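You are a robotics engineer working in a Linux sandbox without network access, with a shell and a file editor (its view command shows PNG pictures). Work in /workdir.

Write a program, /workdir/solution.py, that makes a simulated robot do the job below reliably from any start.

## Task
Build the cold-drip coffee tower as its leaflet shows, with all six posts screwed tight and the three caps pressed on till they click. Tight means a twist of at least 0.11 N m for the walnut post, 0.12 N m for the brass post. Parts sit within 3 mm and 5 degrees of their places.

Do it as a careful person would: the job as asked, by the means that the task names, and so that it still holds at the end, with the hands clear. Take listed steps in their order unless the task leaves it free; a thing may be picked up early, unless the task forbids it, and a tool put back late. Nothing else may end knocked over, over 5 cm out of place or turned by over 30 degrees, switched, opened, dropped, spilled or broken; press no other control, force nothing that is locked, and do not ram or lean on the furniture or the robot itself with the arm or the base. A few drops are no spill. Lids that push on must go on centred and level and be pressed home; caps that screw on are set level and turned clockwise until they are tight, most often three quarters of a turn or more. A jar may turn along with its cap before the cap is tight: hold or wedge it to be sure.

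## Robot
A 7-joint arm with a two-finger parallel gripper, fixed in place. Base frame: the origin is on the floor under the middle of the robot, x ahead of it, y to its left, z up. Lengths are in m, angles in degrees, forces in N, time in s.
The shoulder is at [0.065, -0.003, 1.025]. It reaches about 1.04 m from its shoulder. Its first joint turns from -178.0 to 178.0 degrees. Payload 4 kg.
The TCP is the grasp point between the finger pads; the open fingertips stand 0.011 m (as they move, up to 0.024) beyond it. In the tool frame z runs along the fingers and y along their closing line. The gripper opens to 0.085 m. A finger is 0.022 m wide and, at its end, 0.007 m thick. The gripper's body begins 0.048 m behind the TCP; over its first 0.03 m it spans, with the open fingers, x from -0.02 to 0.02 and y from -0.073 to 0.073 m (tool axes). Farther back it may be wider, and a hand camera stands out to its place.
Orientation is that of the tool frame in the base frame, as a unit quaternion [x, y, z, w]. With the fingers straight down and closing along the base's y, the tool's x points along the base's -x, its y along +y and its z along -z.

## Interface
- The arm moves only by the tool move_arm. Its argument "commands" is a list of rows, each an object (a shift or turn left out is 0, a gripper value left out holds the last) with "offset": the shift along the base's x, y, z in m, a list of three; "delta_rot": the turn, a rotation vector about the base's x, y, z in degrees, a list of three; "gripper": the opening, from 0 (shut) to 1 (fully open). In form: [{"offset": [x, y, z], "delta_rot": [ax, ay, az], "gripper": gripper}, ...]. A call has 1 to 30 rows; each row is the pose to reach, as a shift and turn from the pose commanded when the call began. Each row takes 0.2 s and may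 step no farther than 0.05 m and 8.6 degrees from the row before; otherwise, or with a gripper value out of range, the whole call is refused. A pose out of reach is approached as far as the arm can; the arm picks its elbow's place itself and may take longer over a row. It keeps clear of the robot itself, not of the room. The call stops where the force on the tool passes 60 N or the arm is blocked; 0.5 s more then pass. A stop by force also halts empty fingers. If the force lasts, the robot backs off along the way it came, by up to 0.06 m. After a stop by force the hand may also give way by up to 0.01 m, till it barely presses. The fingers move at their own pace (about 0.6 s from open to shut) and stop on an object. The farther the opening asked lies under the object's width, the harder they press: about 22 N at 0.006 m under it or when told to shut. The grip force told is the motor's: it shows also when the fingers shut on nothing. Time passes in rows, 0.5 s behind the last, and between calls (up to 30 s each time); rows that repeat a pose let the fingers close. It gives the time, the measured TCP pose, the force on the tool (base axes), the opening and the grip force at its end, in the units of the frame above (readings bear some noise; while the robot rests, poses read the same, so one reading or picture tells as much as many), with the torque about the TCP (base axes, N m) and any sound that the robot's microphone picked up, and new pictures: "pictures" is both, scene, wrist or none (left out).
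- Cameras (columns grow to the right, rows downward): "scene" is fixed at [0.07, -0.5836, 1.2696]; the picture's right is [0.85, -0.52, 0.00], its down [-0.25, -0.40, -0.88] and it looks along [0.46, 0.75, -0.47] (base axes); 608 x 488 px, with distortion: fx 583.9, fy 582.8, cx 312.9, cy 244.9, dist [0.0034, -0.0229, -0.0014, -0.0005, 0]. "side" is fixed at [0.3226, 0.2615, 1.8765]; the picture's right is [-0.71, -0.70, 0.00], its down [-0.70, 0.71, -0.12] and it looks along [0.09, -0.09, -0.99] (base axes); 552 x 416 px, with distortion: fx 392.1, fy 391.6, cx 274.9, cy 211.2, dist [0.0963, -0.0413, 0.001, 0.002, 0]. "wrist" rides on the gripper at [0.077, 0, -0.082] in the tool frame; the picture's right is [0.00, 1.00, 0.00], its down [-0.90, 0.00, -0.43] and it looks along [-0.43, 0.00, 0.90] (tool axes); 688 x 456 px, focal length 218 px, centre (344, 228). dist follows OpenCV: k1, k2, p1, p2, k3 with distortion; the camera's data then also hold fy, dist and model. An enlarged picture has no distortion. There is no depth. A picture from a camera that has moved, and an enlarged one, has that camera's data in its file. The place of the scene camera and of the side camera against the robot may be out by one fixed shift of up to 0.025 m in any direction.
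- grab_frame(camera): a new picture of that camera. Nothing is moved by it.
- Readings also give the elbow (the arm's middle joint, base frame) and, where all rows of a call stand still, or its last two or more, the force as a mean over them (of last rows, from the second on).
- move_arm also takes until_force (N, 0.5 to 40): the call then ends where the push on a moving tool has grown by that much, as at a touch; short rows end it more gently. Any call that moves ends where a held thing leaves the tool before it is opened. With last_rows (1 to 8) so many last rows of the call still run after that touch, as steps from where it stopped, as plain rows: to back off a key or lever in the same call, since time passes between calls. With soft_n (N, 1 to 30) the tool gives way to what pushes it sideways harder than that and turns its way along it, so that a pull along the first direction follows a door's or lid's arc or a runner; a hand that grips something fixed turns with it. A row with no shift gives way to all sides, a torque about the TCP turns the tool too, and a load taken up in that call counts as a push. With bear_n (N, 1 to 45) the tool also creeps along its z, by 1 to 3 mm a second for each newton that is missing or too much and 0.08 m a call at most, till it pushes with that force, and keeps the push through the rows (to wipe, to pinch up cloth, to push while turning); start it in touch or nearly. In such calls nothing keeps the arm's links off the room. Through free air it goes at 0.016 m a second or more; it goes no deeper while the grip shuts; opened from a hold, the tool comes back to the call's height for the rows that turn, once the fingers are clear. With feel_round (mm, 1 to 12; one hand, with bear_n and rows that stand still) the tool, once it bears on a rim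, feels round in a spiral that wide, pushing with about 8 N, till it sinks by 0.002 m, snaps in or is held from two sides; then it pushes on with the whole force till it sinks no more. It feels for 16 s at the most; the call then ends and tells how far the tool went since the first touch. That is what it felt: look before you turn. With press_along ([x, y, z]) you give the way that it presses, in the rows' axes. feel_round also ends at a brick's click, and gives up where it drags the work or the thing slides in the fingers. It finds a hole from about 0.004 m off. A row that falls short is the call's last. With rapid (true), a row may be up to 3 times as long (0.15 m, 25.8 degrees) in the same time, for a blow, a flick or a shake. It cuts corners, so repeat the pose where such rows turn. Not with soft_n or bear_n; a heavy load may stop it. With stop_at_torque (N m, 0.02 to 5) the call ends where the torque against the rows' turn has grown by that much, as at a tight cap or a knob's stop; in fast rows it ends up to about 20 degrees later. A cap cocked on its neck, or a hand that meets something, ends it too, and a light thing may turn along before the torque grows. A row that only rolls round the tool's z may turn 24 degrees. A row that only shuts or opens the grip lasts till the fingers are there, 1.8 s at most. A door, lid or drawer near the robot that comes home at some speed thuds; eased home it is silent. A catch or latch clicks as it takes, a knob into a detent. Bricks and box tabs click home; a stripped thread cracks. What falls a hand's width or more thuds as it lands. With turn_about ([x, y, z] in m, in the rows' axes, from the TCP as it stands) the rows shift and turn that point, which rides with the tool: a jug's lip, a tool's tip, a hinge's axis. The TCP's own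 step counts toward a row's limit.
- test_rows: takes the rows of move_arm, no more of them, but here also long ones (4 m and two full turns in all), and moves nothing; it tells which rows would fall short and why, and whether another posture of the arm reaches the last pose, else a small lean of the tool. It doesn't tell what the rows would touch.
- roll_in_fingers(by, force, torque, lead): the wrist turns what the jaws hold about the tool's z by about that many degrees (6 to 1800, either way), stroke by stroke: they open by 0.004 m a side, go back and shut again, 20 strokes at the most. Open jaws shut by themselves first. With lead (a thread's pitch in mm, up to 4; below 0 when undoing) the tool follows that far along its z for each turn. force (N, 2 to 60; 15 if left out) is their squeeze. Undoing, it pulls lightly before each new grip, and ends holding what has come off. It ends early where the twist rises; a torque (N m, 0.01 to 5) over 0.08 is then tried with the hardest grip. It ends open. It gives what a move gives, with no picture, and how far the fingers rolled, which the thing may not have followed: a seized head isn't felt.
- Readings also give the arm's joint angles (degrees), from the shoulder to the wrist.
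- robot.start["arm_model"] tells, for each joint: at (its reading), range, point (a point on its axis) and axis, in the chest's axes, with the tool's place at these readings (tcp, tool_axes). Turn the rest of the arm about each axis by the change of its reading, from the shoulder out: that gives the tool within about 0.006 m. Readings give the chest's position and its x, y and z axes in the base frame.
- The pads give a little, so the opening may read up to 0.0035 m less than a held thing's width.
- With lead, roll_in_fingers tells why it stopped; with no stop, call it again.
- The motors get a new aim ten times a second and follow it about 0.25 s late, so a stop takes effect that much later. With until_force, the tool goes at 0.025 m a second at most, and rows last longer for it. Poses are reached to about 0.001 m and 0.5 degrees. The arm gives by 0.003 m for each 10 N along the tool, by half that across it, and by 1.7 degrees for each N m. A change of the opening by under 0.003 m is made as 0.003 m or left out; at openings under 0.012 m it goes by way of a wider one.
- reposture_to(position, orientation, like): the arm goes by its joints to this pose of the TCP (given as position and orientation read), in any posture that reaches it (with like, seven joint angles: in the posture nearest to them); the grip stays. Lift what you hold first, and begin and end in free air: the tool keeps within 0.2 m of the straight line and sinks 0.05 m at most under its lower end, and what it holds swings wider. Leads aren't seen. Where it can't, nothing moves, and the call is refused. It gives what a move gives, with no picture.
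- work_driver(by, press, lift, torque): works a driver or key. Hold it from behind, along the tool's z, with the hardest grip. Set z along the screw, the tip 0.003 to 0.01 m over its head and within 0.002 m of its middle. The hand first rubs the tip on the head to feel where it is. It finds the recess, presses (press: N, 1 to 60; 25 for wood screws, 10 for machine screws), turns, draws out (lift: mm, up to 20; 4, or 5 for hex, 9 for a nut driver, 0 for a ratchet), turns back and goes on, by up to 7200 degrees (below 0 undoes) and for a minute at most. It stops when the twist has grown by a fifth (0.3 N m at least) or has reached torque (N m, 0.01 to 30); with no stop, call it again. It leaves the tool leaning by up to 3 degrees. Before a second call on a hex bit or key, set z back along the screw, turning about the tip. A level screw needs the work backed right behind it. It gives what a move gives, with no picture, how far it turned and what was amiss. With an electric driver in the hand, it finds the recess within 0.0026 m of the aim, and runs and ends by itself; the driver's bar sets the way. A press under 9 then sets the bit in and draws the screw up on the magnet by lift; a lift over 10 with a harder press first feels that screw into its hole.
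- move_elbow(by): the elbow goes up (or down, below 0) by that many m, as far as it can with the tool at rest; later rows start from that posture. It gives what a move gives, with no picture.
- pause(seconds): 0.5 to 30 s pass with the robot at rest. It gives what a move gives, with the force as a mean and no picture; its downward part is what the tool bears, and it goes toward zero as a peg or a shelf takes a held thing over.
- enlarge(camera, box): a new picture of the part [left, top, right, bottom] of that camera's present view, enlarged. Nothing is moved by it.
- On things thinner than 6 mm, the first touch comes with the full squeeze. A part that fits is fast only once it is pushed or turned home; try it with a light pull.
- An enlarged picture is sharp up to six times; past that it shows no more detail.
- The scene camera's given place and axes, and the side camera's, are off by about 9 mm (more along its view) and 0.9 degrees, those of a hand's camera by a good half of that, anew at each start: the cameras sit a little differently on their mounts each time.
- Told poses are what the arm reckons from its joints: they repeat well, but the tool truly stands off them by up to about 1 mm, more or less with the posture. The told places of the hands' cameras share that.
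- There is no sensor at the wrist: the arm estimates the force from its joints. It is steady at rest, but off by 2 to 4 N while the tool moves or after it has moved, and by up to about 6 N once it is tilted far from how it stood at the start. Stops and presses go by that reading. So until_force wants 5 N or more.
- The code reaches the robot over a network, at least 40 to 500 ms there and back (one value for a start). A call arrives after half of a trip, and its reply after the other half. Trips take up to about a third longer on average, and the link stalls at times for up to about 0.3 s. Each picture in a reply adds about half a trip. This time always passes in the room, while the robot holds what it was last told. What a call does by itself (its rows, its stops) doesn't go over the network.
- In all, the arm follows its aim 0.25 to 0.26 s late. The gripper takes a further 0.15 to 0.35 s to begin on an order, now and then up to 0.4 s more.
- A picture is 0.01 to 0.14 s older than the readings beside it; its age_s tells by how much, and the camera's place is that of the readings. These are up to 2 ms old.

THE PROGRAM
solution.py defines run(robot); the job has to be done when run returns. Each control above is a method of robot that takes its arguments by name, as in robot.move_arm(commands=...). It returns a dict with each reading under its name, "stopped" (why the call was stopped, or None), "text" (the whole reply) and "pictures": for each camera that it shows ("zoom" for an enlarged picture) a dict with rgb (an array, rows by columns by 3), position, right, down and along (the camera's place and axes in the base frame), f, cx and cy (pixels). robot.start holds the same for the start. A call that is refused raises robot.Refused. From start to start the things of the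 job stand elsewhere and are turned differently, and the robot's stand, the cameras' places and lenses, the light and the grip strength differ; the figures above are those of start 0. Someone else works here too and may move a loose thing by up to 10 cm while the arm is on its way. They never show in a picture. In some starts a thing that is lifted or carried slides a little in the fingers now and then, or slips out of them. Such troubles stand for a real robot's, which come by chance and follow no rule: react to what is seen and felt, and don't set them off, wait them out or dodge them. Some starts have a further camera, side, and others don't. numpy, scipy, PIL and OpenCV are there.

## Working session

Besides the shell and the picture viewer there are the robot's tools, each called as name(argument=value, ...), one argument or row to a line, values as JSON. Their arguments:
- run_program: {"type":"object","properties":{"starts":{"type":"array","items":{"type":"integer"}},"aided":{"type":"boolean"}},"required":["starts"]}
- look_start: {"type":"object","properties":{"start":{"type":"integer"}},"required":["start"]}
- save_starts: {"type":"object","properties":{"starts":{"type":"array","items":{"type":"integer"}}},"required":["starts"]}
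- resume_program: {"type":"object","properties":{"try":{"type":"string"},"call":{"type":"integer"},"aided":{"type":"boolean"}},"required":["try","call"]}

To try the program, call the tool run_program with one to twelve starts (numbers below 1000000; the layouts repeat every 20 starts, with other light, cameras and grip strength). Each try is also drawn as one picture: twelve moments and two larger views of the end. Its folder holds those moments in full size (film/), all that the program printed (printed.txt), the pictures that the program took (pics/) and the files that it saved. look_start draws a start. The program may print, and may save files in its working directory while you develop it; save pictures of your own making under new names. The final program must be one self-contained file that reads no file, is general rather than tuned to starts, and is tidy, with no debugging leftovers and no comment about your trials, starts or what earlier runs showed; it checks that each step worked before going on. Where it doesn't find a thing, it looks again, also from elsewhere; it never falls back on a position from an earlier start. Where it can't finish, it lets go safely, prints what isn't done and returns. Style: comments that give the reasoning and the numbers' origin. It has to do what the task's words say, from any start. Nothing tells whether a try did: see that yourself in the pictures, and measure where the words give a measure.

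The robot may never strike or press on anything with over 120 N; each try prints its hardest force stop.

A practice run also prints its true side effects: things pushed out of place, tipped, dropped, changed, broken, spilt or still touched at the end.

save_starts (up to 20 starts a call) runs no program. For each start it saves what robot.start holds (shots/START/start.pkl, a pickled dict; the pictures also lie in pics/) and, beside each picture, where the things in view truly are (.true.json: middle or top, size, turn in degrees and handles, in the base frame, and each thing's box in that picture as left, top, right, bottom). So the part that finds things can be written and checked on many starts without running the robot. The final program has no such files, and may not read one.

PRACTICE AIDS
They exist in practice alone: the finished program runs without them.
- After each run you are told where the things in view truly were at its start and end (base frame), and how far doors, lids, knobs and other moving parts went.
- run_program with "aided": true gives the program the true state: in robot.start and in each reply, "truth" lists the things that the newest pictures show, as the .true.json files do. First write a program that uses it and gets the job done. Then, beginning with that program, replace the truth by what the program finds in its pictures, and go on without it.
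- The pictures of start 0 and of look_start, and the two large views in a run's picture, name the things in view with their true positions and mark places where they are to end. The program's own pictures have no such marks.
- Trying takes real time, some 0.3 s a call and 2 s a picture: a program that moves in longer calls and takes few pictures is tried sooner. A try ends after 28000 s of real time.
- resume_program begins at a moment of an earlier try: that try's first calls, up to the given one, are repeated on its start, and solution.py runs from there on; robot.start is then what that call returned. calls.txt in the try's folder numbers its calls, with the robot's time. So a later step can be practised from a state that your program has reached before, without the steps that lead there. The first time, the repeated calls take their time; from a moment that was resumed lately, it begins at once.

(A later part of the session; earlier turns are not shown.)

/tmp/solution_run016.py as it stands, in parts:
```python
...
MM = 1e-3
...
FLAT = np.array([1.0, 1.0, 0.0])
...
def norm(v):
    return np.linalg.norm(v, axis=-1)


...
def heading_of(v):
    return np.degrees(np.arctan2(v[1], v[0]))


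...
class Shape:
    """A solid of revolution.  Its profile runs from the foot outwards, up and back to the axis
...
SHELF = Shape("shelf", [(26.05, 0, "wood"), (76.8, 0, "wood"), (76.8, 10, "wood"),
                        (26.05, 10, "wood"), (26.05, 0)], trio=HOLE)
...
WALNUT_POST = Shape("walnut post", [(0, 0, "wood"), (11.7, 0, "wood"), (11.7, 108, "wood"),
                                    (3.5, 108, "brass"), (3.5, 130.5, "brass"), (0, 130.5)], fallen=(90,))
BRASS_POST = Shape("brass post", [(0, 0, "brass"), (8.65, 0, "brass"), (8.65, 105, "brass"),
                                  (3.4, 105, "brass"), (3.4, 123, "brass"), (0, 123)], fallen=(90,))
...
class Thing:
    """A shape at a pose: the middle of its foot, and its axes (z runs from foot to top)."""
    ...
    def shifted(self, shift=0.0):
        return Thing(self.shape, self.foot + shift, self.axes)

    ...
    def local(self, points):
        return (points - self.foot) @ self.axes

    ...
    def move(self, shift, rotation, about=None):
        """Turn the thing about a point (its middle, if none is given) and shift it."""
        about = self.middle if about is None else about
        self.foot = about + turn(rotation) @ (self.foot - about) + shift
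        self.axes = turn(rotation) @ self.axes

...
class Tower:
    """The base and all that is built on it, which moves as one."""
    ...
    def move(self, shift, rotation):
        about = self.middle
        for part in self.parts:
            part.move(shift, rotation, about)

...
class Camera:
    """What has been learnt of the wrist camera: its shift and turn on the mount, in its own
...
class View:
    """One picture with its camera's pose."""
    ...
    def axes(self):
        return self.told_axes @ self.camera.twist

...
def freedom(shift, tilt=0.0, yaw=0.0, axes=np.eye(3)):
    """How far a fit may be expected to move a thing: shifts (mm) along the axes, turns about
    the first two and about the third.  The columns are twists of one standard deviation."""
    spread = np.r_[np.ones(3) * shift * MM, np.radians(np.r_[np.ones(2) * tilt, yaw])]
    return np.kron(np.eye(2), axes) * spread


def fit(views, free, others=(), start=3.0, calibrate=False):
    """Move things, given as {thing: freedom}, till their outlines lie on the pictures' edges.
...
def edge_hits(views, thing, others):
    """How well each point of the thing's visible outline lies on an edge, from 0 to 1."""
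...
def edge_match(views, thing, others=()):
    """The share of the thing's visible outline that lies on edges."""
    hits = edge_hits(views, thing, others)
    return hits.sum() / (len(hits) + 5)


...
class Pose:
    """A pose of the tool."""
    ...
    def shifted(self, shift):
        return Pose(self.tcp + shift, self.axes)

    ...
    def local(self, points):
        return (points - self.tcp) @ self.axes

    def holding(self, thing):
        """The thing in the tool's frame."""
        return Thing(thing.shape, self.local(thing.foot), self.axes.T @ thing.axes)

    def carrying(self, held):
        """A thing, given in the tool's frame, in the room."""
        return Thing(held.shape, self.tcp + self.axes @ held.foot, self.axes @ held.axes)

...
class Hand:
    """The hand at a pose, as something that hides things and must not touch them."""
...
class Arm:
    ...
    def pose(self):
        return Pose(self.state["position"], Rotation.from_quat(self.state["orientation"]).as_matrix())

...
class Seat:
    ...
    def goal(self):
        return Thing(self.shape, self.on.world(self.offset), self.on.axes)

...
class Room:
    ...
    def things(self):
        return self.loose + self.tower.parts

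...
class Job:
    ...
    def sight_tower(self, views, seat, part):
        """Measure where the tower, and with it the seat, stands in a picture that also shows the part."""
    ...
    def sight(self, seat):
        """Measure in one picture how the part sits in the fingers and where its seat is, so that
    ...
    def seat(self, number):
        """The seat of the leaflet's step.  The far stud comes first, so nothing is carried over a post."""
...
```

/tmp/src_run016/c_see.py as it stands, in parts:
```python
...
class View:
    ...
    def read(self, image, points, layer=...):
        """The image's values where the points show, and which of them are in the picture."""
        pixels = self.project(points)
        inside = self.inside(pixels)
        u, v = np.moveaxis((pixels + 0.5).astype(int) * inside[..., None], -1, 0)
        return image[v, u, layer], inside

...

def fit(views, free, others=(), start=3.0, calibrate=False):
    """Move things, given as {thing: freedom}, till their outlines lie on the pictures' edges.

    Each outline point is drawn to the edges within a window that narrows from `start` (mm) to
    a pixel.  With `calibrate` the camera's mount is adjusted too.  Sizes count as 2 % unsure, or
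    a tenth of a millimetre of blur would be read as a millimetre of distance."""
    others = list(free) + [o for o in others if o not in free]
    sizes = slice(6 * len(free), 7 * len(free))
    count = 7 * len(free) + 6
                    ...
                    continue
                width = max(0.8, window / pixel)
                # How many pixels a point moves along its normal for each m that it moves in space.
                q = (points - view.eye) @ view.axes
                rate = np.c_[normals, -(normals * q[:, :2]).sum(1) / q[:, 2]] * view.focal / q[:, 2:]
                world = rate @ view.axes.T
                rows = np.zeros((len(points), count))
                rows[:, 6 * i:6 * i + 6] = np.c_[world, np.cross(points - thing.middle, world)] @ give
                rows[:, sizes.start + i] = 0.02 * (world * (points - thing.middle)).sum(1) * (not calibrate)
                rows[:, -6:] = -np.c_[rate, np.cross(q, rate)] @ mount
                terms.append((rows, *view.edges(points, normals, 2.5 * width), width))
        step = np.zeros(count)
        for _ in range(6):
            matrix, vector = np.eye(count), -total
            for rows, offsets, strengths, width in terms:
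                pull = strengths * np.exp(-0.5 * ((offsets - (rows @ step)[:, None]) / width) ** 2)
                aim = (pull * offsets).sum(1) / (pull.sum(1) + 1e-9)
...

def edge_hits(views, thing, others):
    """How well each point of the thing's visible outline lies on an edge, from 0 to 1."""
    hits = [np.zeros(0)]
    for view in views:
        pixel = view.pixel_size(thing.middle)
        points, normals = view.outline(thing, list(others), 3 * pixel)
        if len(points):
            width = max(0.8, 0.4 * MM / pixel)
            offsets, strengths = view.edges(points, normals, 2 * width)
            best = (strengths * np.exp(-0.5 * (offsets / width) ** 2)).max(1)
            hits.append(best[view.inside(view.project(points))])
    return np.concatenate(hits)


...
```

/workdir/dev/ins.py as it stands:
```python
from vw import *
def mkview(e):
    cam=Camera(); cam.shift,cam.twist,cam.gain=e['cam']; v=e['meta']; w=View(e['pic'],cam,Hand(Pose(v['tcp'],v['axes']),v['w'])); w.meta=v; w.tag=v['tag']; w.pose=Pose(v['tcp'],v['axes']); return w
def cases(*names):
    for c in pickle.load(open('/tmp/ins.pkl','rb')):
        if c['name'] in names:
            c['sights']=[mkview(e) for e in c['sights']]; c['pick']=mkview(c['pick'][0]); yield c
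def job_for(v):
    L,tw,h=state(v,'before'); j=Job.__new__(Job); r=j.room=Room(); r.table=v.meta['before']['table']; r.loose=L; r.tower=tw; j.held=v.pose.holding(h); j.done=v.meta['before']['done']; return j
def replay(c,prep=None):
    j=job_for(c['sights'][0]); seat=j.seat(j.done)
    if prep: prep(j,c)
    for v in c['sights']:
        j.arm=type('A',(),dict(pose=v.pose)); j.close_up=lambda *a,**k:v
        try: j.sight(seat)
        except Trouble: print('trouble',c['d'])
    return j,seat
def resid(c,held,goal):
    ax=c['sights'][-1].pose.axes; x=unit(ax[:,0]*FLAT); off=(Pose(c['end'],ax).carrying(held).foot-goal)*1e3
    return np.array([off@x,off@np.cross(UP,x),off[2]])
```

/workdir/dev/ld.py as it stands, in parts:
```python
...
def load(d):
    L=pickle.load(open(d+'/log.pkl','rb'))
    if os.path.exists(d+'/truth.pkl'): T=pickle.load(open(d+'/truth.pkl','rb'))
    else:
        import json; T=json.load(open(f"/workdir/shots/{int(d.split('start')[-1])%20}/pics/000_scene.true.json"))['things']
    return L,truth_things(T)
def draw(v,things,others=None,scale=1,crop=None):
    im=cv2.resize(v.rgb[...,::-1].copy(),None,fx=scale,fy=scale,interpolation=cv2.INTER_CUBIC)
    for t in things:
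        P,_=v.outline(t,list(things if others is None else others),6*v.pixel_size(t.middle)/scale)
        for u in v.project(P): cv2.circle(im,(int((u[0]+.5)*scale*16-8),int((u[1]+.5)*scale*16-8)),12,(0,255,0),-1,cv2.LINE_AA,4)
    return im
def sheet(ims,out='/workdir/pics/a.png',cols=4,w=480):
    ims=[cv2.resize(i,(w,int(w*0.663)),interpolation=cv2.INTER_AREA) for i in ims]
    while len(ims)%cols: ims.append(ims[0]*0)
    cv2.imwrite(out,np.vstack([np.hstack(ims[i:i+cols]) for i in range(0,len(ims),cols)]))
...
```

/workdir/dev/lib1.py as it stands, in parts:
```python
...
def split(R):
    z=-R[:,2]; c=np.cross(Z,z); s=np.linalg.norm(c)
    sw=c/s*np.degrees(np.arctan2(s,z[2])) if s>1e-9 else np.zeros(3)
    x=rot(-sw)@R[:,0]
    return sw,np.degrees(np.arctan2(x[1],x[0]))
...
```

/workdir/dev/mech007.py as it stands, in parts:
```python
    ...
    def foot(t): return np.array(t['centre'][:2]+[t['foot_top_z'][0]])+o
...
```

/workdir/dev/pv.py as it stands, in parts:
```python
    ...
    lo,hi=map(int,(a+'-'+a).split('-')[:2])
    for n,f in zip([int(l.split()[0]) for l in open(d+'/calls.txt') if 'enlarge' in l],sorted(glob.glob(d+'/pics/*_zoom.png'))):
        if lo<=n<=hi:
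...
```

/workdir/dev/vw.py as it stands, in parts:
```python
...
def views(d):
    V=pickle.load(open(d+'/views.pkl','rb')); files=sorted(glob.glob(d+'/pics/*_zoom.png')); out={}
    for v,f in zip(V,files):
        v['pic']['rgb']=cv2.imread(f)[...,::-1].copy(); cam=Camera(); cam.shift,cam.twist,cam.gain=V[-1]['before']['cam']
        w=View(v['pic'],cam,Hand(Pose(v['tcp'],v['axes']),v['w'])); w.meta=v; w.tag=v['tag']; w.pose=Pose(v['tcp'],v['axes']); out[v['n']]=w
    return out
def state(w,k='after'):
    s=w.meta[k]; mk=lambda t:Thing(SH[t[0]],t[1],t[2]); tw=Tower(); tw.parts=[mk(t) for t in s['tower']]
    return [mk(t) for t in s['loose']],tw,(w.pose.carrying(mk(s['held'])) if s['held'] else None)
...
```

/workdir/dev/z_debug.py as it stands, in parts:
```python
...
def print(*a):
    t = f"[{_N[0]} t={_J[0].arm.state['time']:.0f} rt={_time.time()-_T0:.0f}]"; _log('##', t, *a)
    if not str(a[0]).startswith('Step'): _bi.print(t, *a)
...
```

View /workdir/pics/a.png

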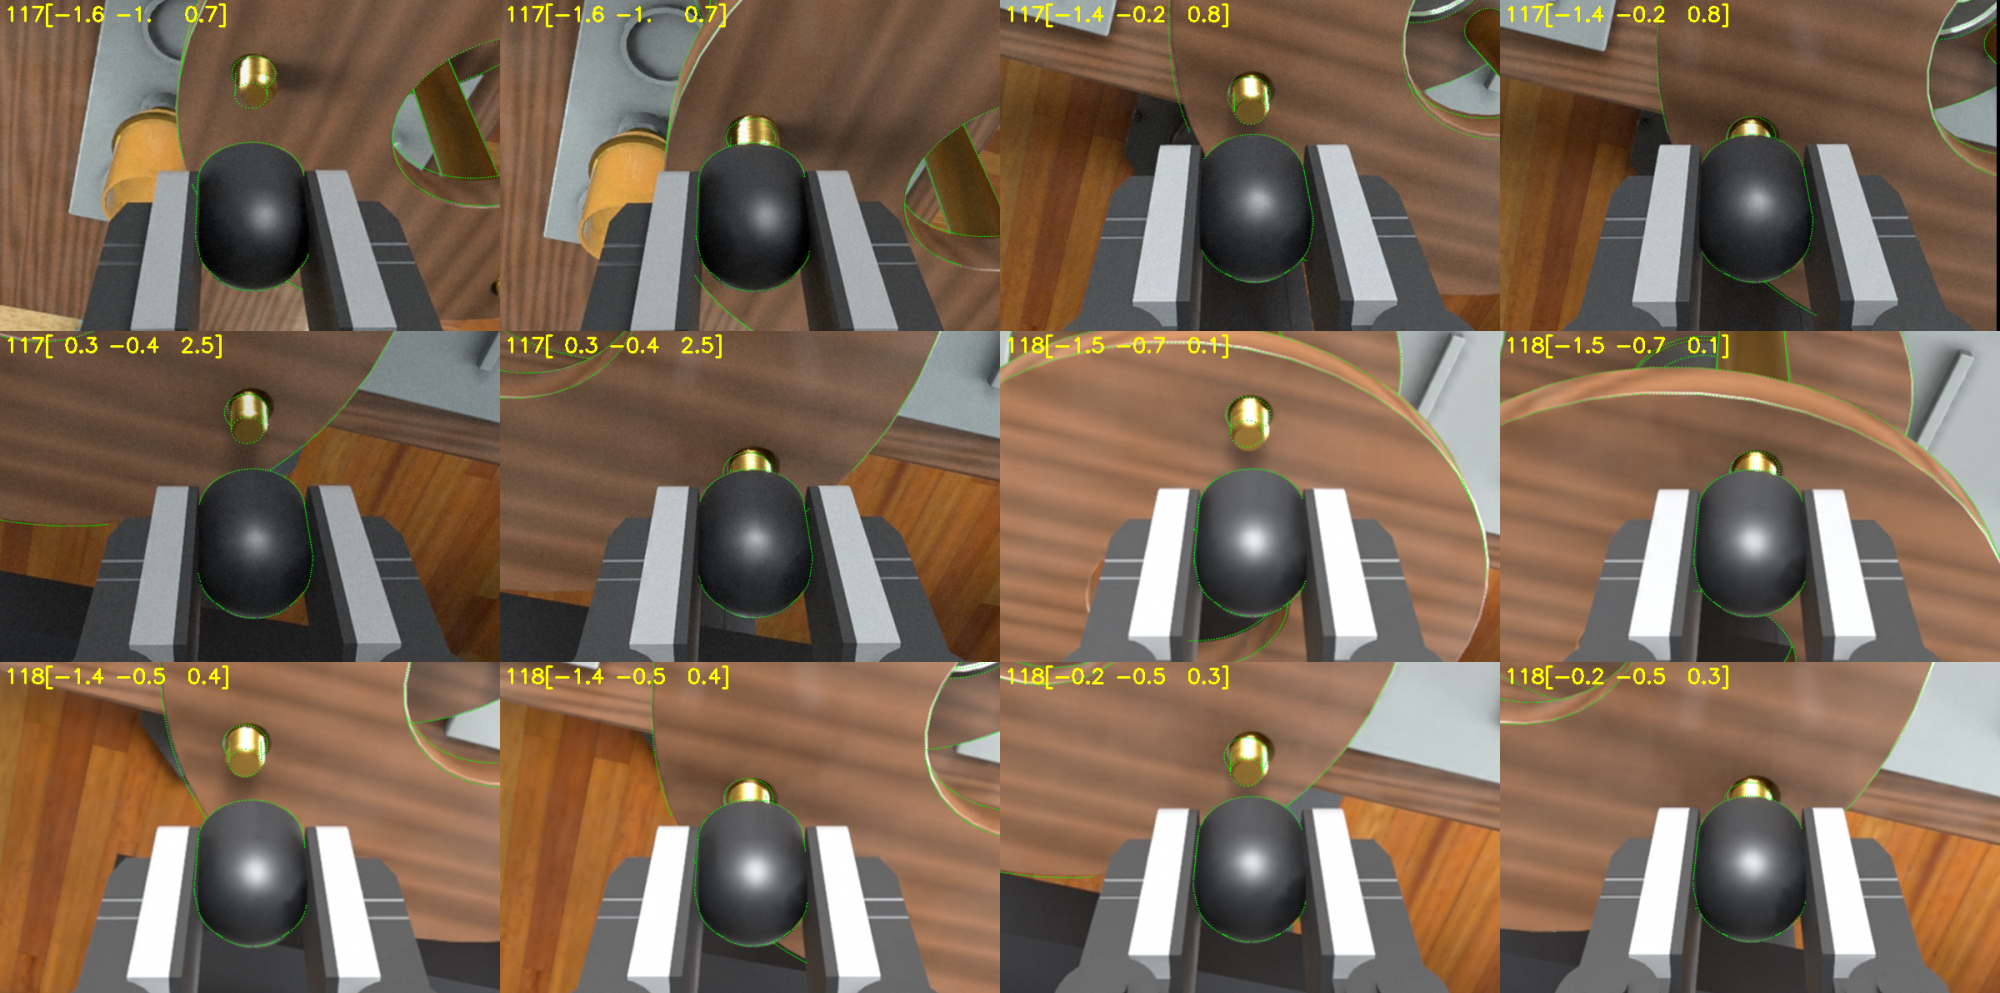

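```bash
cd /workdir/dev; cat > t38.py <<'E'
from ins import *
np.set_printoptions(precision=2)
OLD=Shape("cap", [(0, 12, "black"), (4.2, 12, "black"), (4.2, 0, "black"), (9.35, 0, "black"),(9.35, 12, "black"), (8.6, 15.5, "black"), (6.6, 18.3, "black"),(3.6, 20, "black"), (0, 20)], fallen=(90, 180))
name=sys.argv[1]; R={}
for c in cases(name):
    out={}
    j=job_for(c['sights'][0]); seat=j.seat(j.done); room=j.room
    posts=[p for p in room.tower.parts if p.shape is (BRASS_POST if name=='cap' else WALNUT_POST)]
    post=min(posts,key=lambda p:norm((p.foot-seat.goal.foot)*FLAT))
    offs={k:np.zeros(3) for k in('post.5','post1','first1','tip')}
    TIP=Shape('tip',[(3.4,post.shape.height/MM-5,'brass'),(3.4,post.shape.height/MM-.8,'brass'),(2.6,post.shape.height/MM,'brass'),(0,post.shape.height/MM)]); TIP.rims=[2]
    for i,v in enumerate(c['sights']):
        j.arm=type('A',(),dict(pose=v.pose)); j.close_up=lambda *a,**k:v
        try: j.sight(seat)
        except Trouble: print('trouble',c['d'])
        part=v.pose.carrying(j.held); K=[part]+[t for t in room.things() if t is not post]
        if i%2==0: g0=seat.goal.foot
        for k in offs:
            if k in('first1',) and i%2: continue
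            p=post.shifted(offs[k])
            if k=='tip': p=Thing(TIP,p.foot,p.axes)
            s=.5 if k=='post.5' else 1
            fit([v],{p:freedom((s,s,0))},K,start=1); offs[k]=p.foot-post.foot
            if k=='first1': gf=g0+offs[k]
    out['now']=resid(c,j.held,seat.goal.foot); out['hover']=resid(c,j.held,g0); out['hoverstud']=resid(c,j.held,gf)
    for k in offs: out[k]=resid(c,j.held,seat.goal.foot+offs[k])
    print(c['d'],len(c['sights']),*[f'{k}{out[k][:2]}' for k in out],round(out['now'][2],1),flush=True)
    for k in out: R.setdefault(k,[]).append(out[k])
for k,a in R.items(): a=np.array(a); print(k,a.mean(0),a.std(0),'rms',np.sqrt((a[:,:2]**2).sum(1).mean()).round(2),'max',norm(a[:,:2]).max().round(2))
E
export OMP_NUM_THREADS=1 OPENBLAS_NUM_THREADS=1; (timeout 560 python t38.py cap > /tmp/o1.txt 2>&1 & timeout 560 python t38.py 'brass post' > /tmp/o2.txt 2>&1; wait); cat /tmp/o1.txt; tail -n 8 /tmp/o2.txt
```

```text
/014_start88 2 now[-0.87 -0.2 ] hover[-0.87  0.03] hoverstud[-1.17  0.05] post.5[-1.18 -0.15] post1[-1.5  -0.15] first1[-1.16 -0.18] tip[-0.62 -0.29] 0.3
/014_start88 2 now[-0.51 -0.21] hover[-0.39 -0.21] hoverstud[-0.23 -0.22] post.5[-0.43 -0.18] post1[-0.38 -0.17] first1[-0.34 -0.22] tip[-0.27 -0.37] 0.7
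/014_start88 2 now[-0.56  0.27] hover[-0.48  0.28] hoverstud[-0.4 -0.2] post.5[-0.55 -0.43] post1[-0.43 -0.58] first1[-0.48 -0.21] tip[-0.29  0.02] 0.6
/014_start95 2 now[-0.1  -0.07] hover[-0.02 -0.22] hoverstud[-0.53 -0.13] post.5[-0.62 -0.01] post1[-0.85 -0.01] first1[-0.61  0.02] tip[-0.17 -0.16] 0.2
/014_start95 4 now[5.08 0.84] hover[5.09 0.47] hoverstud[4.48 0.03] post.5[ 4.85 -0.09] post1[ 4.25 -0.18] first1[4.47 0.4 ] tip[ 5.28 -0.12] 4.6
/014_start95 2 now[-0.35  0.57] hover[ 0.14 -0.1 ] hoverstud[-0.61 -0.11] post.5[-0.75  0.6 ] post1[-1.09  0.56] first1[-1.09  0.56] tip[-0.58  0.43] 0.7
/014_start99 2 now[-0.47  0.08] hover[-0.07  0.21] hoverstud[-0.07  0.27] post.5[-0.5   0.12] post1[-0.62  0.11] first1[-0.47  0.14] tip[-0.06  0.06] 0.4
/014_start99 2 now[0.14 0.23] hover[-0.94  0.39] hoverstud[-0.63  0.17] post.5[ 0.29 -0.12] post1[ 0.39 -0.2 ] first1[0.45 0.01] tip[ 0.24 -0.31] 0.6
/014_start99 2 now[-1.   0.3] hover[-0.57  0.11] hoverstud[-0.24 -0.36] post.5[-0.82 -0.1 ] post1[-0.67 -0.18] first1[-0.67 -0.18] tip[-0.43 -0.13] 0.7
015_start101 2 now[-0.48 -0.28] hover[-0.59 -0.29] hoverstud[-0.52 -0.16] post.5[-0.48 -0.21] post1[-0.51 -0.22] first1[-0.42 -0.16] tip[-0.17  0.07] 0.5
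015_start101 2 now[-0.31  0.06] hover[-0.48 -0.07] hoverstud[-0.55  0.12] post.5[-0.27  0.14] post1[-0.38  0.1 ] first1[-0.38  0.26] tip[-0.59 -0.04] 0.4
015_start101 2 now[0.7  0.18] hover[0.71 0.34] hoverstud[0.44 0.38] post.5[0.59 0.22] post1[0.43 0.22] first1[0.43 0.22] tip[ 0.66 -0.02] 1.0
015_start102 2 now[-0.44  0.25] hover[-0.38  0.03] hoverstud[-0.4   0.09] post.5[-0.5   0.32] post1[-0.62  0.33] first1[-0.47  0.31] tip[-0.11  0.28] 0.5
015_start102 2 now[-1.17  0.02] hover[-0.99 -0.01] hoverstud[-1.14 -0.33] post.5[-1.12 -0.28] post1[-1.37 -0.29] first1[-1.31 -0.29] tip[-0.84 -0.19] 0.3
015_start102 2 now[-0.57  0.41] hover[-0.84  0.2 ] hoverstud[-0.99  0.03] post.5[-0.65 -0.04] post1[-0.73 -0.17] first1[-0.72  0.24] tip[-0.41  0.17] 0.4
015_start106 2 now[-0.07 -0.23] hover[ 0.2  -0.08] hoverstud[-0.06  0.01] post.5[-0.32 -0.13] post1[-0.48 -0.12] first1[-0.33 -0.15] tip[ 0.02 -0.16] 0.7
015_start106 2 now[-0.45 -0.12] hover[-0.49  0.1 ] hoverstud[-0.4   0.34] post.5[-0.42  0.1 ] post1[-0.36  0.12] first1[-0.36  0.12] tip[-0.09  0.1 ] 0.6
015_start106 2 now[-0.17 -0.15] hover[-0.42 -0.62] hoverstud[-0.72 -0.82] post.5[-0.35 -0.33] post1[-0.47 -0.36] first1[-0.47 -0.36] tip[-0.09 -0.36] 1.6
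015_start108 2 now[-0.7  -0.41] hover[-0.71 -0.49] hoverstud[-1.12 -0.47] post.5[-1.03 -0.43] post1[-1.31 -0.47] first1[-1.11 -0.39] tip[-0.56 -0.43] 0.2
015_start108 2 now[-0.73 -0.25] hover[-1.02 -0.21] hoverstud[-1.08 -0.39] post.5[-0.76 -0.37] post1[-0.78 -0.38] first1[-0.79 -0.43] tip[-0.45 -0.41] 0.2
015_start108 2 now[-0.32 -0.01] hover[-0.03 -0.04] hoverstud[-0.1 -0.4] post.5[-0.3  -0.29] post1[-0.39 -0.36] first1[-0.39 -0.36] tip[ 0.07 -0.39] 0.4
015_start111 2 now[-1.03 -0.77] hover[-0.69 -0.87] hoverstud[-0.66 -0.87] post.5[-1.06 -0.7 ] post1[-1.17 -0.71] first1[-1.01 -0.76] tip[-0.71 -0.79] 0.5
015_start111 2 now[ 0.7  -0.14] hover[ 0.42 -0.04] hoverstud[ 0.17 -0.13] post.5[ 0.58 -0.43] post1[ 0.48 -0.98] first1[ 0.45 -0.22] tip[ 0.87 -0.35] 0.8
015_start111 2 now[-0.4  -0.21] hover[ 0.42 -0.64] hoverstud[ 0.09 -0.87] post.5[-0.42 -0.31] post1[-0.73 -0.45] first1[-0.73 -0.45] tip[-0.52 -0.45] 0.2
015_start112 2 now[-0.85 -0.36] hover[-0.95 -0.51] hoverstud[-0.8  -0.43] post.5[-0.77 -0.01] post1[-0.79  0.11] first1[-0.7  -0.28] tip[-0.81 -0.54] 1.1
015_start112 4 now[-1.17 -0.34] hover[-1.49 -0.35] hoverstud[-1.38 -0.53] post.5[-1.15 -0.58] post1[-1.11 -0.57] first1[-1.06 -0.53] tip[-0.58 -0.66] -0.0
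015_start112 2 now[ 0.64 -0.12] hover[0.14 0.35] hoverstud[0.22 0.12] post.5[ 0.71 -0.3 ] post1[ 0.72 -0.34] first1[ 0.72 -0.34] tip[ 1.18 -0.28] 1.2
015_start115 2 now[-0.66 -0.08] hover[-0.68 -0.15] hoverstud[-1.1  -0.07] post.5[-1.   -0.02] post1[-1.17 -0.02] first1[-1.07 -0.  ] tip[-0.65 -0.15] 0.8
015_start115 2 now[-0.32 -0.2 ] hover[-0.96 -0.03] hoverstud[-0.96 -0.22] post.5[-0.32 -0.36] post1[-0.33 -0.35] first1[-0.31 -0.39] tip[ 0.09 -0.45] 0.2
015_start115 2 now[-0.09  0.27] hover[-0.07  0.3 ] hoverstud[-0.07 -0.26] post.5[-0.14 -0.19] post1[-0.1  -0.29] first1[-0.1  -0.29] tip[-0.17 -0.31] 0.5
015_start116 2 now[ 0.05 -0.02] hover[ 0.05 -0.14] hoverstud[-0.46 -0.11] post.5[-0.35 -0.01] post1[-0.68 -0.01] first1[-0.46  0.01] tip[0.18 0.15] 0.6
015_start116 2 now[ 0.38 -0.14] hover[0.05 0.51] hoverstud[-0.09  0.67] post.5[ 0.31 -0.  ] post1[0.24 0.02] first1[0.24 0.02] tip[ 0.67 -0.02] 0.5
015_start116 2 now[-0.15  0.16] hover[ 0.01 -0.24] hoverstud[-0.31 -0.43] post.5[-0.3   0.13] post1[-0.49 -0.5 ] first1[-0.47 -0.03] tip[-0.08 -0.08] 0.5
017_start100 2 now[-0.7  -0.44] hover[-0.81 -0.5 ] hoverstud[-1.14 -0.52] post.5[-0.95 -0.43] post1[-1.22 -0.43] first1[-1.04 -0.46] tip[-0.57 -0.46] 0.5
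017_start100 2 now[-0.8   0.07] hover[-0.57  0.4 ] hoverstud[-0.6   0.57] post.5[-0.82  0.21] post1[-0.83  0.24] first1[-0.83  0.24] tip[-0.49  0.25] 0.6
017_start100 2 now[-0.07  0.21] hover[-0.11  0.46] hoverstud[-0.15  0.39] post.5[-0.1   0.17] post1[-0.11  0.14] first1[-0.11  0.14] tip[0.24 0.07] 1.9
017_start117 4 now[ 0.54 -1.55] hover[ 0.33 -1.57] hoverstud[-0.4  -0.36] post.5[ 0.42 -0.45] post1[-0.16 -0.45] first1[-0.2  -0.34] tip[ 0.21 -0.27] 0.7
017_start117 4 now[-1.47  0.2 ] hover[-1.82  0.33] hoverstud[-1.72 -0.22] post.5[-1.55 -0.  ] post1[-1.54 -0.35] first1[-1.36 -0.36] tip[-1.06  0.07] 0.8
017_start117 2 now[ 0.08 -0.48] hover[ 0.04 -0.25] hoverstud[-0.13 -0.14] post.5[-0.   -0.39] post1[-0.1  -0.39] first1[-0.09 -0.37] tip[ 0.24 -0.5 ] 2.5
017_start118 2 now[-1.45 -0.26] hover[-0.85 -0.54] hoverstud[-0.08 -0.47] post.5[-1.04 -0.21] post1[-0.83 -0.19] first1[-0.67 -0.19] tip[-1.06 -0.31] 0.1
017_start118 2 now[-1.14  0.13] hover[-0.71  0.4 ] hoverstud[-0.62 -0.12] post.5[-1.08 -0.39] post1[-1.05 -0.43] first1[-1.05 -0.39] tip[-0.72 -0.32] 0.3
017_start118 2 now[-0.31 -0.42] hover[-0.27 -0.42] hoverstud[-0.32 -0.43] post.5[-0.38 -0.42] post1[-0.37 -0.43] first1[-0.37 -0.43] tip[-0.06 -0.46] 0.3
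017_start119 2 now[-0.85 -0.59] hover[-0.79 -0.62] hoverstud[-0.85 -0.6 ] post.5[-0.92 -0.51] post1[-1.08 -0.5 ] first1[-0.91 -0.56] tip[-0.53 -0.59] 0.1
017_start119 4 now[-0.7 -0.4] hover[-1.35 -0.43] hoverstud[-1.17 -0.55] post.5[-0.61 -0.58] post1[-0.53 -0.62] first1[-0.52 -0.53] tip[-0.08 -0.51] -0.3
017_start119 2 now[-0.58 -0.07] hover[-0.43  0.24] hoverstud[-0.46  0.11] post.5[-0.59 -0.18] post1[-0.61 -0.2 ] first1[-0.61 -0.2 ] tip[-0.22 -0.14] 0.7
now [-0.3  -0.1   0.68] [0.96 0.38 0.76] rms 1.08 max 5.15
hover [-0.32 -0.1   0.68] [0.97 0.41 0.76] rms 1.11 max 5.11
hoverstud [-0.42 -0.17  0.68] [0.87 0.35 0.76] rms 1.04 max 4.48
post.5 [-0.37 -0.17  0.68] [0.93 0.27 0.76] rms 1.06 max 4.85
post1 [-0.48 -0.22  0.68] [0.88 0.3  0.76] rms 1.07 max 4.25
first1 [-0.41 -0.16  0.68] [0.87 0.29 0.76] rms 1.02 max 4.48
tip [-0.09 -0.21  0.68] [0.94 0.27 0.76] rms 1.0 max 5.28
017_start119 2 now[-0.4  -0.04] hover[-0.43 -0.08] hoverstud[0.26 0.23] post.5[-0.14  0.17] post1[0.29 0.27] first1[0.29 0.27] tip[-0.51 -0.13] 3.8
now [ 5.12 -4.19 -1.91] [39.51 22.11 27.74] rms 45.76 max 300.36
hover [ 5.08 -4.23 -1.91] [39.51 22.2  27.74] rms 45.8 max 300.47
hoverstud [ 5.07 -4.42 -1.91] [39.52 22.16 27.74] rms 45.8 max 300.45
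post.5 [ 5.08 -4.21 -1.91] [39.51 22.11 27.74] rms 45.76 max 300.37
post1 [ 5.01 -4.38 -1.91] [39.52 22.07 27.74] rms 45.75 max 300.37
first1 [ 5.1  -4.38 -1.91] [39.52 22.07 27.74] rms 45.76 max 300.34
tip [ 5.08 -4.44 -1.91] [39.52 22.06 27.74] rms 45.76 max 300.36
```

```bash
cd /workdir/dev; cat > t39.py <<'E'
from vw import *
import json
def pic016(d,call,cam,w):
    for n,f in zip([int(l.split()[0]) for l in open(d+'/calls.txt') if 'enlarge' in l],sorted(glob.glob(d+'/pics/*_zoom.png'))):
        if n==call:
            p=json.load(open(f[:-3]+'json')); p['rgb']=cv2.imread(f)[...,::-1].copy(); v=View(p,cam)
            ax=v.told_axes@LA; v.pose=Pose(v.told_eye-ax@LE,ax); v.hand=Hand(v.pose,w); return v
V=views('/workdir/runs/017_start119'); S=[v for v in V.values() if v.tag=='sight' and v.meta['before']['done']==14]; s=S[0]
LE=s.pose.local(s.told_eye); LA=s.told_axes.T@s.pose.axes
L,tw,h=state(s,'before'); held=s.pose.holding(h); ims=[]
for call in (285,290,312):
  v=pic016('/workdir/runs/016_start119',call,s.camera,.0185); part=v.pose.carrying(held)
  for sh in ((0,0),(-1,0),(-2,0),(1,0),(0,1),(0,-1),(2,1),(-2,-2)):
    T=Tower([p.shifted(np.r_[sh,0]*MM) for p in tw.parts]); fit([v],{T:freedom((2,2,.3),0,1)},[part]+L,start=3)
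    print(call,sh,T.middle*1e3,round(heading_of(T.parts[0].axes[:,0]),1),round(edge_match([v],T,[part]+L),2),len(edge_hits([v],T,[part]+L)))
    if sh==(0,0): ims.append(draw(v,T.parts+[part]))
sheet(ims,cols=3,w=660)
E
export OMP_NUM_THREADS=1; python t39.py; cd ../runs; grep '^sight' 01[457]_*/dbg.txt | grep -v "tower=0.00" | awk '{t=$NF; sub("tower=","",t); if (t<0.40) print $1,$2,t}'
```

```text
285 (0, 0) [571.59  99.29 762.02] -0.1 0.47 419
285 (-1, 0) [571.6   99.29 762.02] -0.1 0.48 419
285 (-2, 0) [571.58  99.29 762.01] -0.1 0.48 419
285 (1, 0) [571.65  99.31 762.02] -0.2 0.47 419
285 (0, 1) [571.63  99.32 762.03] -0.2 0.47 419
285 (0, -1) [571.6   99.29 762.01] -0.1 0.47 419
285 (2, 1) [571.63  99.31 762.03] -0.2 0.47 419
285 (-2, -2) [571.45  99.23 762.  ] -0.0 0.48 419
290 (0, 0) [571.17  99.06 762.02] 0.0 0.51 408
290 (-1, 0) [571.19  99.07 762.02] -0.0 0.51 408
290 (-2, 0) [571.17  99.06 762.02] 0.0 0.51 408
290 (1, 0) [571.27  99.08 762.02] -0.1 0.5 410
290 (0, 1) [571.19  99.07 762.03] -0.0 0.51 408
290 (0, -1) [571.19  99.06 762.02] -0.0 0.51 408
290 (2, 1) [571.27  99.1  762.03] -0.1 0.5 410
290 (-2, -2) [571.14  99.05 762.  ] 0.0 0.51 407
312 (0, 0) [570.63  99.41 762.02] 0.5 0.54 236
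312 (-1, 0) [570.61  99.4  762.02] 0.5 0.53 235
312 (-2, 0) [570.61  99.41 762.02] 0.5 0.54 235
312 (1, 0) [570.64  99.42 762.02] 0.6 0.54 235
312 (0, 1) [570.64  99.42 762.02] 0.6 0.54 236
312 (0, -1) [570.63  99.41 762.02] 0.5 0.54 236
312 (2, 1) [570.65  99.42 762.02] 0.6 0.55 235
312 (-2, -2) [570.62  99.41 762.02] 0.5 0.54 235
014_start92/dbg.txt:sight 230 0.29
014_start92/dbg.txt:sight 232 0.32
014_start95/dbg.txt:sight 242 0.39
014_start95/dbg.txt:sight 245 0.39
014_start95/dbg.txt:sight 320 0.38
014_start95/dbg.txt:sight 323 0.39
014_start99/dbg.txt:sight 466 0.10
015_start101/dbg.txt:sight 348 0.33
015_start101/dbg.txt:sight 350 0.34
015_start102/dbg.txt:sight 333 0.36
015_start102/dbg.txt:sight 335 0.33
015_start106/dbg.txt:sight 130 0.39
015_start111/dbg.txt:sight 135 0.25
015_start112/dbg.txt:sight 467 0.32
015_start112/dbg.txt:sight 487 0.34
015_start116/dbg.txt:sight 321 0.32
017_start117/dbg.txt:sight 315 0.38
```

View /workdir/pics/a.png

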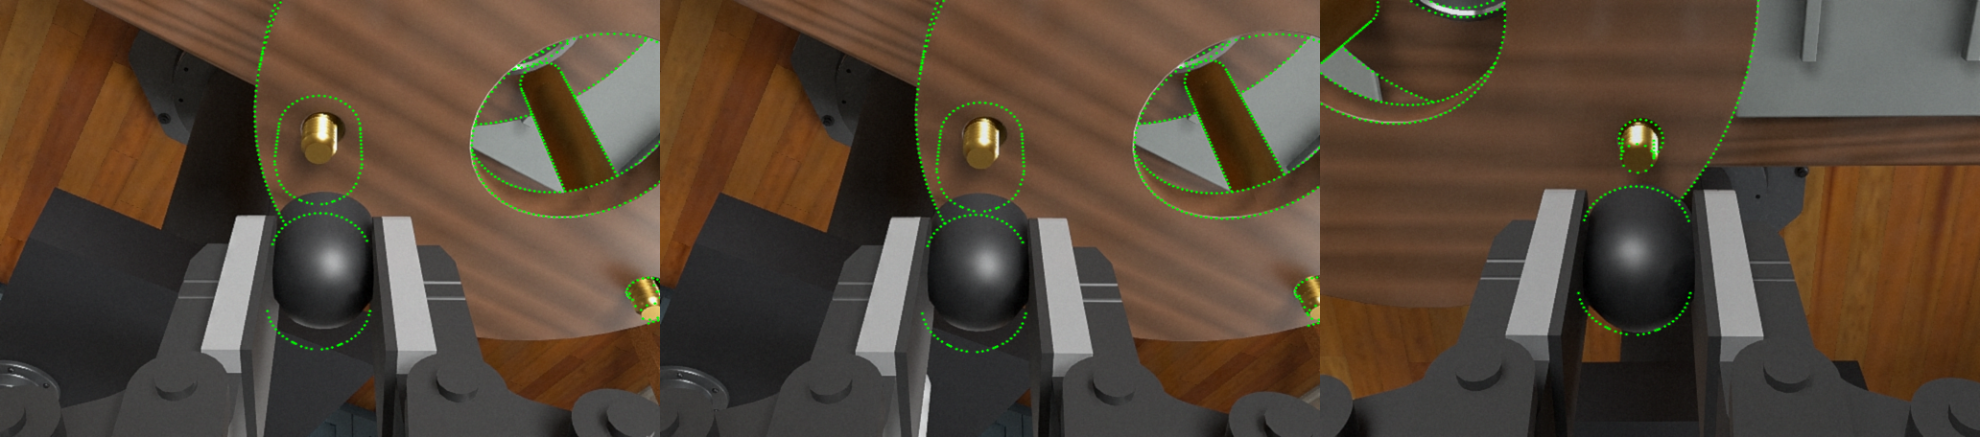

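```bash
cd /workdir/dev; cat > t40.py <<'E'
from vw import *
import json
V=views('/workdir/runs/017_start117'); s=[v for v in V.values() if v.tag=='sight' and v.meta['before']['done']==14][0]
LE=s.pose.local(s.told_eye); LA=s.told_axes.T@s.pose.axes
def allpics(d,cam):
    out={}
    for n,f in zip([int(l.split()[0]) for l in open(d+'/calls.txt') if 'enlarge' in l],sorted(glob.glob(d+'/pics/*_zoom.png'))):
        p=json.load(open(f[:-3]+'json')); p['rgb']=cv2.imread(f)[...,::-1].copy(); v=View(p,cam)
        ax=v.told_axes@LA; v.pose=Pose(v.told_eye-ax@LE,ax); v.hand=Hand(v.pose,.085); out[n]=v
    return out
cam=Camera(); P=allpics('/workdir/runs/016_start103',cam); vs=list(P.values())
shelf=Thing(SHELF,[.568,.01,.766]); fit(vs[9:13],{shelf:freedom(10,0,5)},start=12,calibrate=True); fit(vs[:13],{shelf:freedom(3,0,3)},start=1.5,calibrate=True)
print(shelf.foot*1e3,cam.shift*1e3,edge_match(vs[:13],shelf))
L,tw,h=state(s,'before'); tw.move(np.array([0,.049,shelf.foot[2]-.016-tw.parts[0].foot[2]]),np.zeros(3)); held=s.pose.holding(h); ims=[]
for call in (277,279,283,298,300):
    v=P[call]; v.hand=Hand(v.pose,.0185 if call!=283 else .033); part=v.pose.carrying(held)
    for sh in ((0,0),(-2,0),(2,0),(0,2),(0,-2)):
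        T=Tower([p.shifted(np.r_[sh,0]*MM) for p in tw.parts]); fit([v],{T:freedom((2,2,.3),0,1)},[part],start=3)
        print(call,sh,T.middle*1e3,round(heading_of(T.parts[0].axes[:,0]),1),round(edge_match([v],T,[part]),2),len(edge_hits([v],T,[part])))
        if sh==(0,0): ims.append(draw(v,T.parts+[part]))
sheet(ims,cols=3,w=660)
E
export OMP_NUM_THREADS=1; python t40.py
```

```text
[567.6    9.7  765.05] [0.27 1.63 3.64] 0.7739709616958828
277 (0, 0) [620.21 198.79 762.05] -1.7 0.49 385
277 (-2, 0) [619.83 198.57 762.05] -1.5 0.51 385
277 (2, 0) [620.25 198.81 762.06] -1.7 0.49 385
277 (0, 2) [620.26 198.83 762.06] -1.7 0.49 385
277 (0, -2) [620.12 198.73 762.04] -1.6 0.49 384
279 (0, 0) [619.78 198.84 762.05] -1.3 0.51 294
279 (-2, 0) [619.7  198.82 762.05] -1.2 0.49 295
279 (2, 0) [620.02 198.87 762.06] -1.4 0.52 294
279 (0, 2) [619.81 198.88 762.07] -1.3 0.51 294
279 (0, -2) [619.75 198.83 762.04] -1.2 0.5 295
283 (0, 0) [619.22 198.53 762.06] 0.0 0.48 295
283 (-2, 0) [619.16 198.49 762.05] -0.1 0.48 295
283 (2, 0) [619.3  198.6  762.06] 0.1 0.49 292
283 (0, 2) [619.28 198.6  762.07] 0.1 0.49 292
283 (0, -2) [619.2  198.51 762.05] -0.0 0.48 295
298 (0, 0) [620.26 198.61 762.05] -1.0 0.13 175
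298 (-2, 0) [620.31 199.35 762.05] -0.6 0.33 176
298 (2, 0) [620.63 198.89 762.05] -1.2 0.26 176
298 (0, 2) [620.61 198.88 762.05] -1.1 0.25 176
298 (0, -2) [619.55 198.87 762.05] -0.4 0.22 175
300 (0, 0) [619.43 198.86 762.05] -0.5 0.12 146
300 (-2, 0) [618.8  198.99 762.05] -0.1 0.13 144
300 (2, 0) [620.1  199.09 762.05] -0.1 0.19 142
300 (0, 2) [620.16 199.33 762.05] -0.6 0.25 138
300 (0, -2) [619.07 197.42 762.05] -1.0 0.08 144
```

View /workdir/pics/a.png

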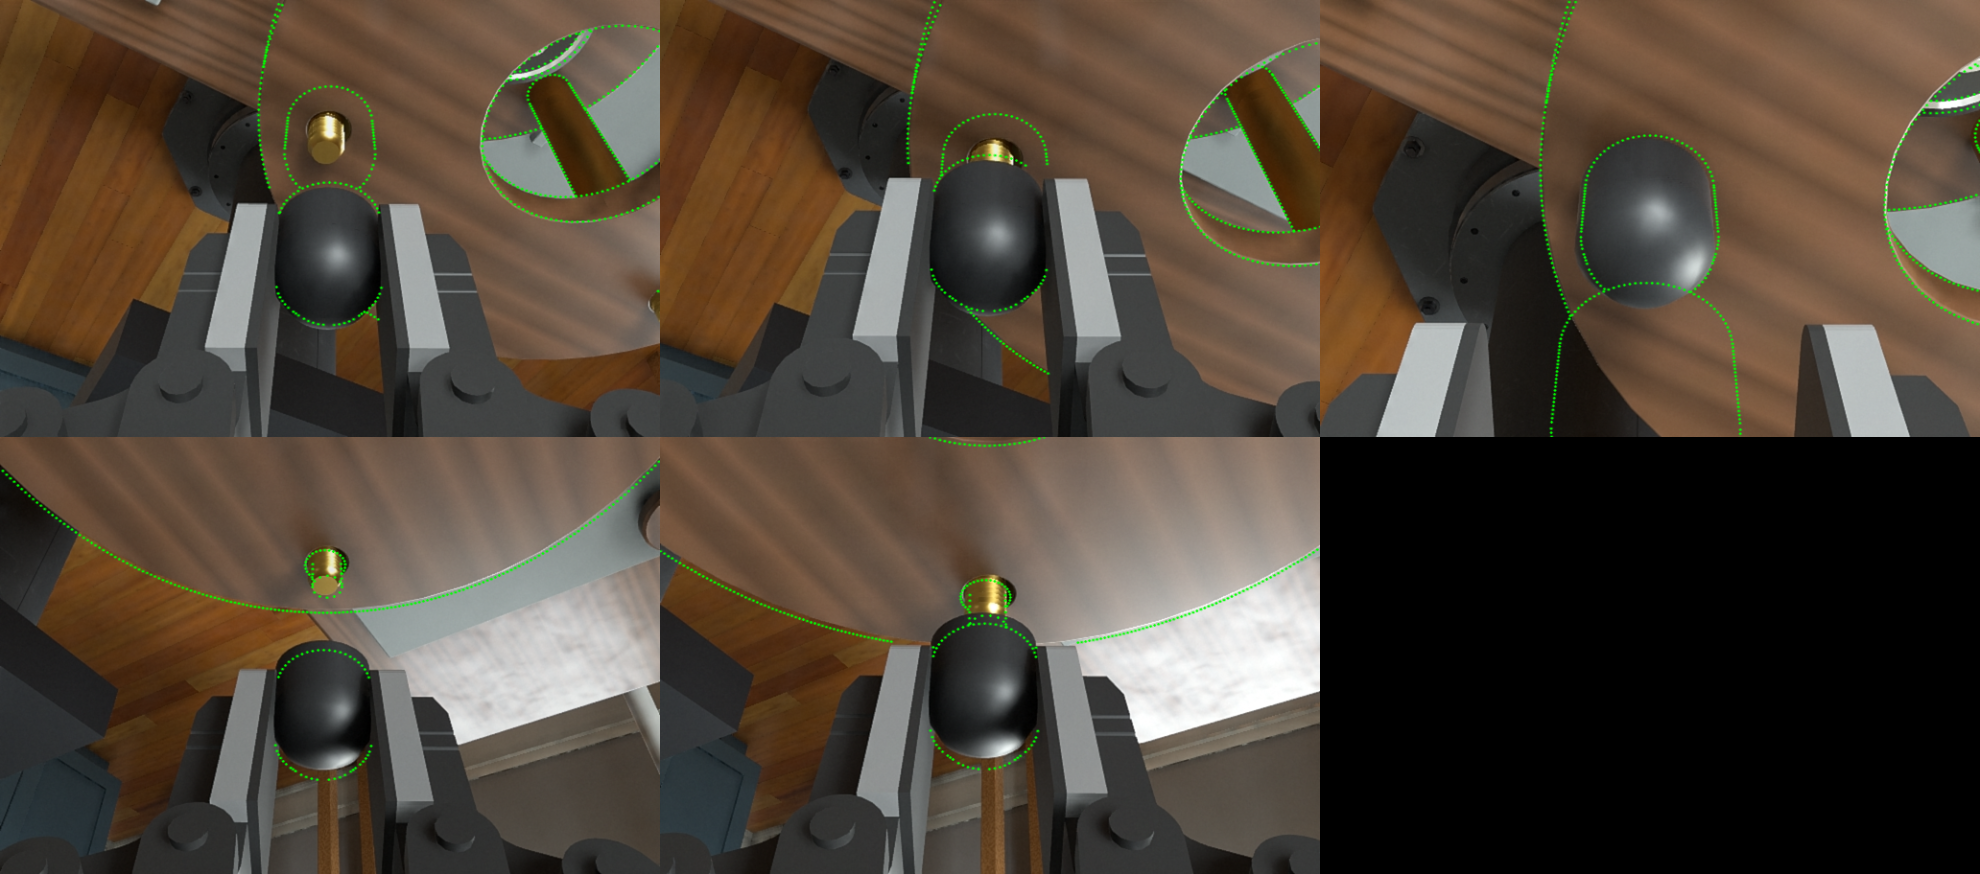

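```bash
cd /workdir/dev; cat > t41.py <<'E'
import ins,ld,vw,inspect
from ins import *
np.set_printoptions(precision=2)
src=open('/workdir/src/c_see.py').read(); a=src.index('def fit('); b=src.index('def edge_hits')
ld.VAGUE=[.02]
exec(src[a:b].replace('= 0.02 * (world','= (VAGUE[0] if isinstance(thing,Tower) else .02) * (world'),ld.__dict__)
for name in sys.argv[1:]:
  R={}
  for c in cases(name):
    key=name+(str(int(c['end'][2]>.98)) if name=='shelf' else ''); rs={}
    j=job_for(c['sights'][0]); seat=j.seat(j.done); parts=[]
    for v in c['sights']:
        L,tw,h=state(v,'after'); parts.append(h)
    held=c['sights'][-1].pose.holding(parts[-1])
    if norm(resid(c,held,seat.goal.foot))>7: continue
    for vg in (.02,.005,.002,0):
        ld.VAGUE[0]=vg; j=job_for(c['sights'][0]); seat=j.seat(j.done); ms=[]
        for v,part in zip(c['sights'],parts):
            try: j.sight_tower([v],seat,part)
            except Trouble: pass
            ms.append(edge_match([v],j.room.tower,[part]))
        R.setdefault((key,vg),[]).append(np.r_[resid(c,held,seat.goal.foot),np.mean(ms),min(ms)])
  for k,a in R.items(): a=np.array(a); print(k,len(a),'mean',a.mean(0)[:4],'std',a.std(0)[:3],'rms',np.sqrt((a[:,:2]**2).sum(1).mean()).round(2),'worst',np.sort(norm(a[:,:2]))[-3:],'minmatch',np.sort(a[:,4])[:3],flush=True)
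E
export OMP_NUM_THREADS=1 OPENBLAS_NUM_THREADS=1; (timeout 570 python t41.py cap shelf > /tmp/o1.txt 2>&1 & timeout 570 python t41.py 'brass post' 'walnut post' > /tmp/o2.txt 2>&1; wait); cat /tmp/o1.txt /tmp/o2.txt
```

```text
('cap', 0.02) 45 mean [-0.2  -0.12  0.88  0.53] std [0.7  0.35 0.66] rms 0.81 worst [1.48 1.64 2.68] minmatch [0.32 0.33 0.33]
('cap', 0.005) 45 mean [-0.17 -0.11  0.89  0.54] std [0.74 0.37 0.66] rms 0.86 worst [1.48 1.87 3.17] minmatch [0.31 0.33 0.35]
('cap', 0.002) 45 mean [-0.23 -0.13  0.91  0.55] std [0.71 0.36 0.67] rms 0.84 worst [1.5  1.85 2.61] minmatch [0.38 0.39 0.39]
('cap', 0) 45 mean [-0.34 -0.12  0.94  0.59] std [0.78 0.38 0.74] rms 0.94 worst [1.58 2.03 3.19] minmatch [0.44 0.46 0.47]
('shelf0', 0.02) 16 mean [0.03 0.14 0.04 0.59] std [0.44 0.29 0.28] rms 0.55 worst [0.71 0.81 0.91] minmatch [0.25 0.39 0.43]
('shelf0', 0.005) 16 mean [-0.09  0.1  -0.01  0.65] std [0.45 0.29 0.27] rms 0.55 worst [0.78 0.79 0.89] minmatch [0.49 0.59 0.61]
('shelf0', 0.002) 16 mean [-0.16  0.05 -0.06  0.66] std [0.48 0.31 0.26] rms 0.6 worst [0.92 0.99 1.01] minmatch [0.56 0.57 0.61]
('shelf0', 0) 16 mean [-0.22  0.03 -0.09  0.66] std [0.48 0.31 0.26] rms 0.61 worst [0.99 1.08 1.14] minmatch [0.56 0.57 0.61]
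('shelf1', 0.02) 15 mean [-0.15  0.09 -0.85  0.64] std [0.63 0.51 1.27] rms 0.83 worst [1.33 1.35 1.74] minmatch [0.39 0.41 0.51]
('shelf1', 0.005) 15 mean [-0.46  0.23 -0.86  0.69] std [0.64 0.55 1.28] rms 0.99 worst [1.34 1.41 1.85] minmatch [0.61 0.62 0.62]
('shelf1', 0.002) 15 mean [-0.5   0.27 -0.87  0.69] std [0.64 0.55 1.28] rms 1.02 worst [1.42 1.5  1.98] minmatch [0.61 0.61 0.62]
('shelf1', 0) 15 mean [-0.53  0.28 -0.88  0.69] std [0.63 0.55 1.28] rms 1.03 worst [1.43 1.56 2.01] minmatch [0.6  0.61 0.62]
('brass post', 0.02) 47 mean [-0.04  0.37  3.81  0.61] std [0.78 0.48 0.21] rms 0.99 worst [1.93 2.   2.09] minmatch [0.4  0.45 0.47]
('brass post', 0.005) 47 mean [-0.02  0.38  3.81  0.61] std [0.76 0.47 0.22] rms 0.97 worst [1.88 1.99 2.09] minmatch [0.45 0.46 0.48]
('brass post', 0.002) 47 mean [-0.    0.37  3.82  0.62] std [0.75 0.47 0.25] rms 0.96 worst [1.72 2.04 2.05] minmatch [0.45 0.5  0.52]
('brass post', 0) 47 mean [-0.01  0.38  3.84  0.62] std [0.74 0.47 0.35] rms 0.95 worst [1.64 1.95 2.08] minmatch [0.45 0.52 0.52]
('walnut post', 0.02) 48 mean [-0.02  0.07  3.98  0.61] std [0.66 0.52 0.34] rms 0.84 worst [1.24 1.43 2.3 ] minmatch [0.41 0.41 0.44]
('walnut post', 0.005) 48 mean [-0.    0.07  3.98  0.62] std [0.67 0.53 0.36] rms 0.85 worst [1.35 1.37 2.29] minmatch [0.42 0.43 0.44]
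('walnut post', 0.002) 48 mean [0.03 0.05 3.95 0.64] std [0.68 0.56 0.44] rms 0.88 worst [1.31 1.6  2.31] minmatch [0.43 0.44 0.45]
('walnut post', 0) 48 mean [0.06 0.04 3.93 0.64] std [0.7  0.58 0.53] rms 0.91 worst [1.39 1.6  2.27] minmatch [0.43 0.44 0.45]
```

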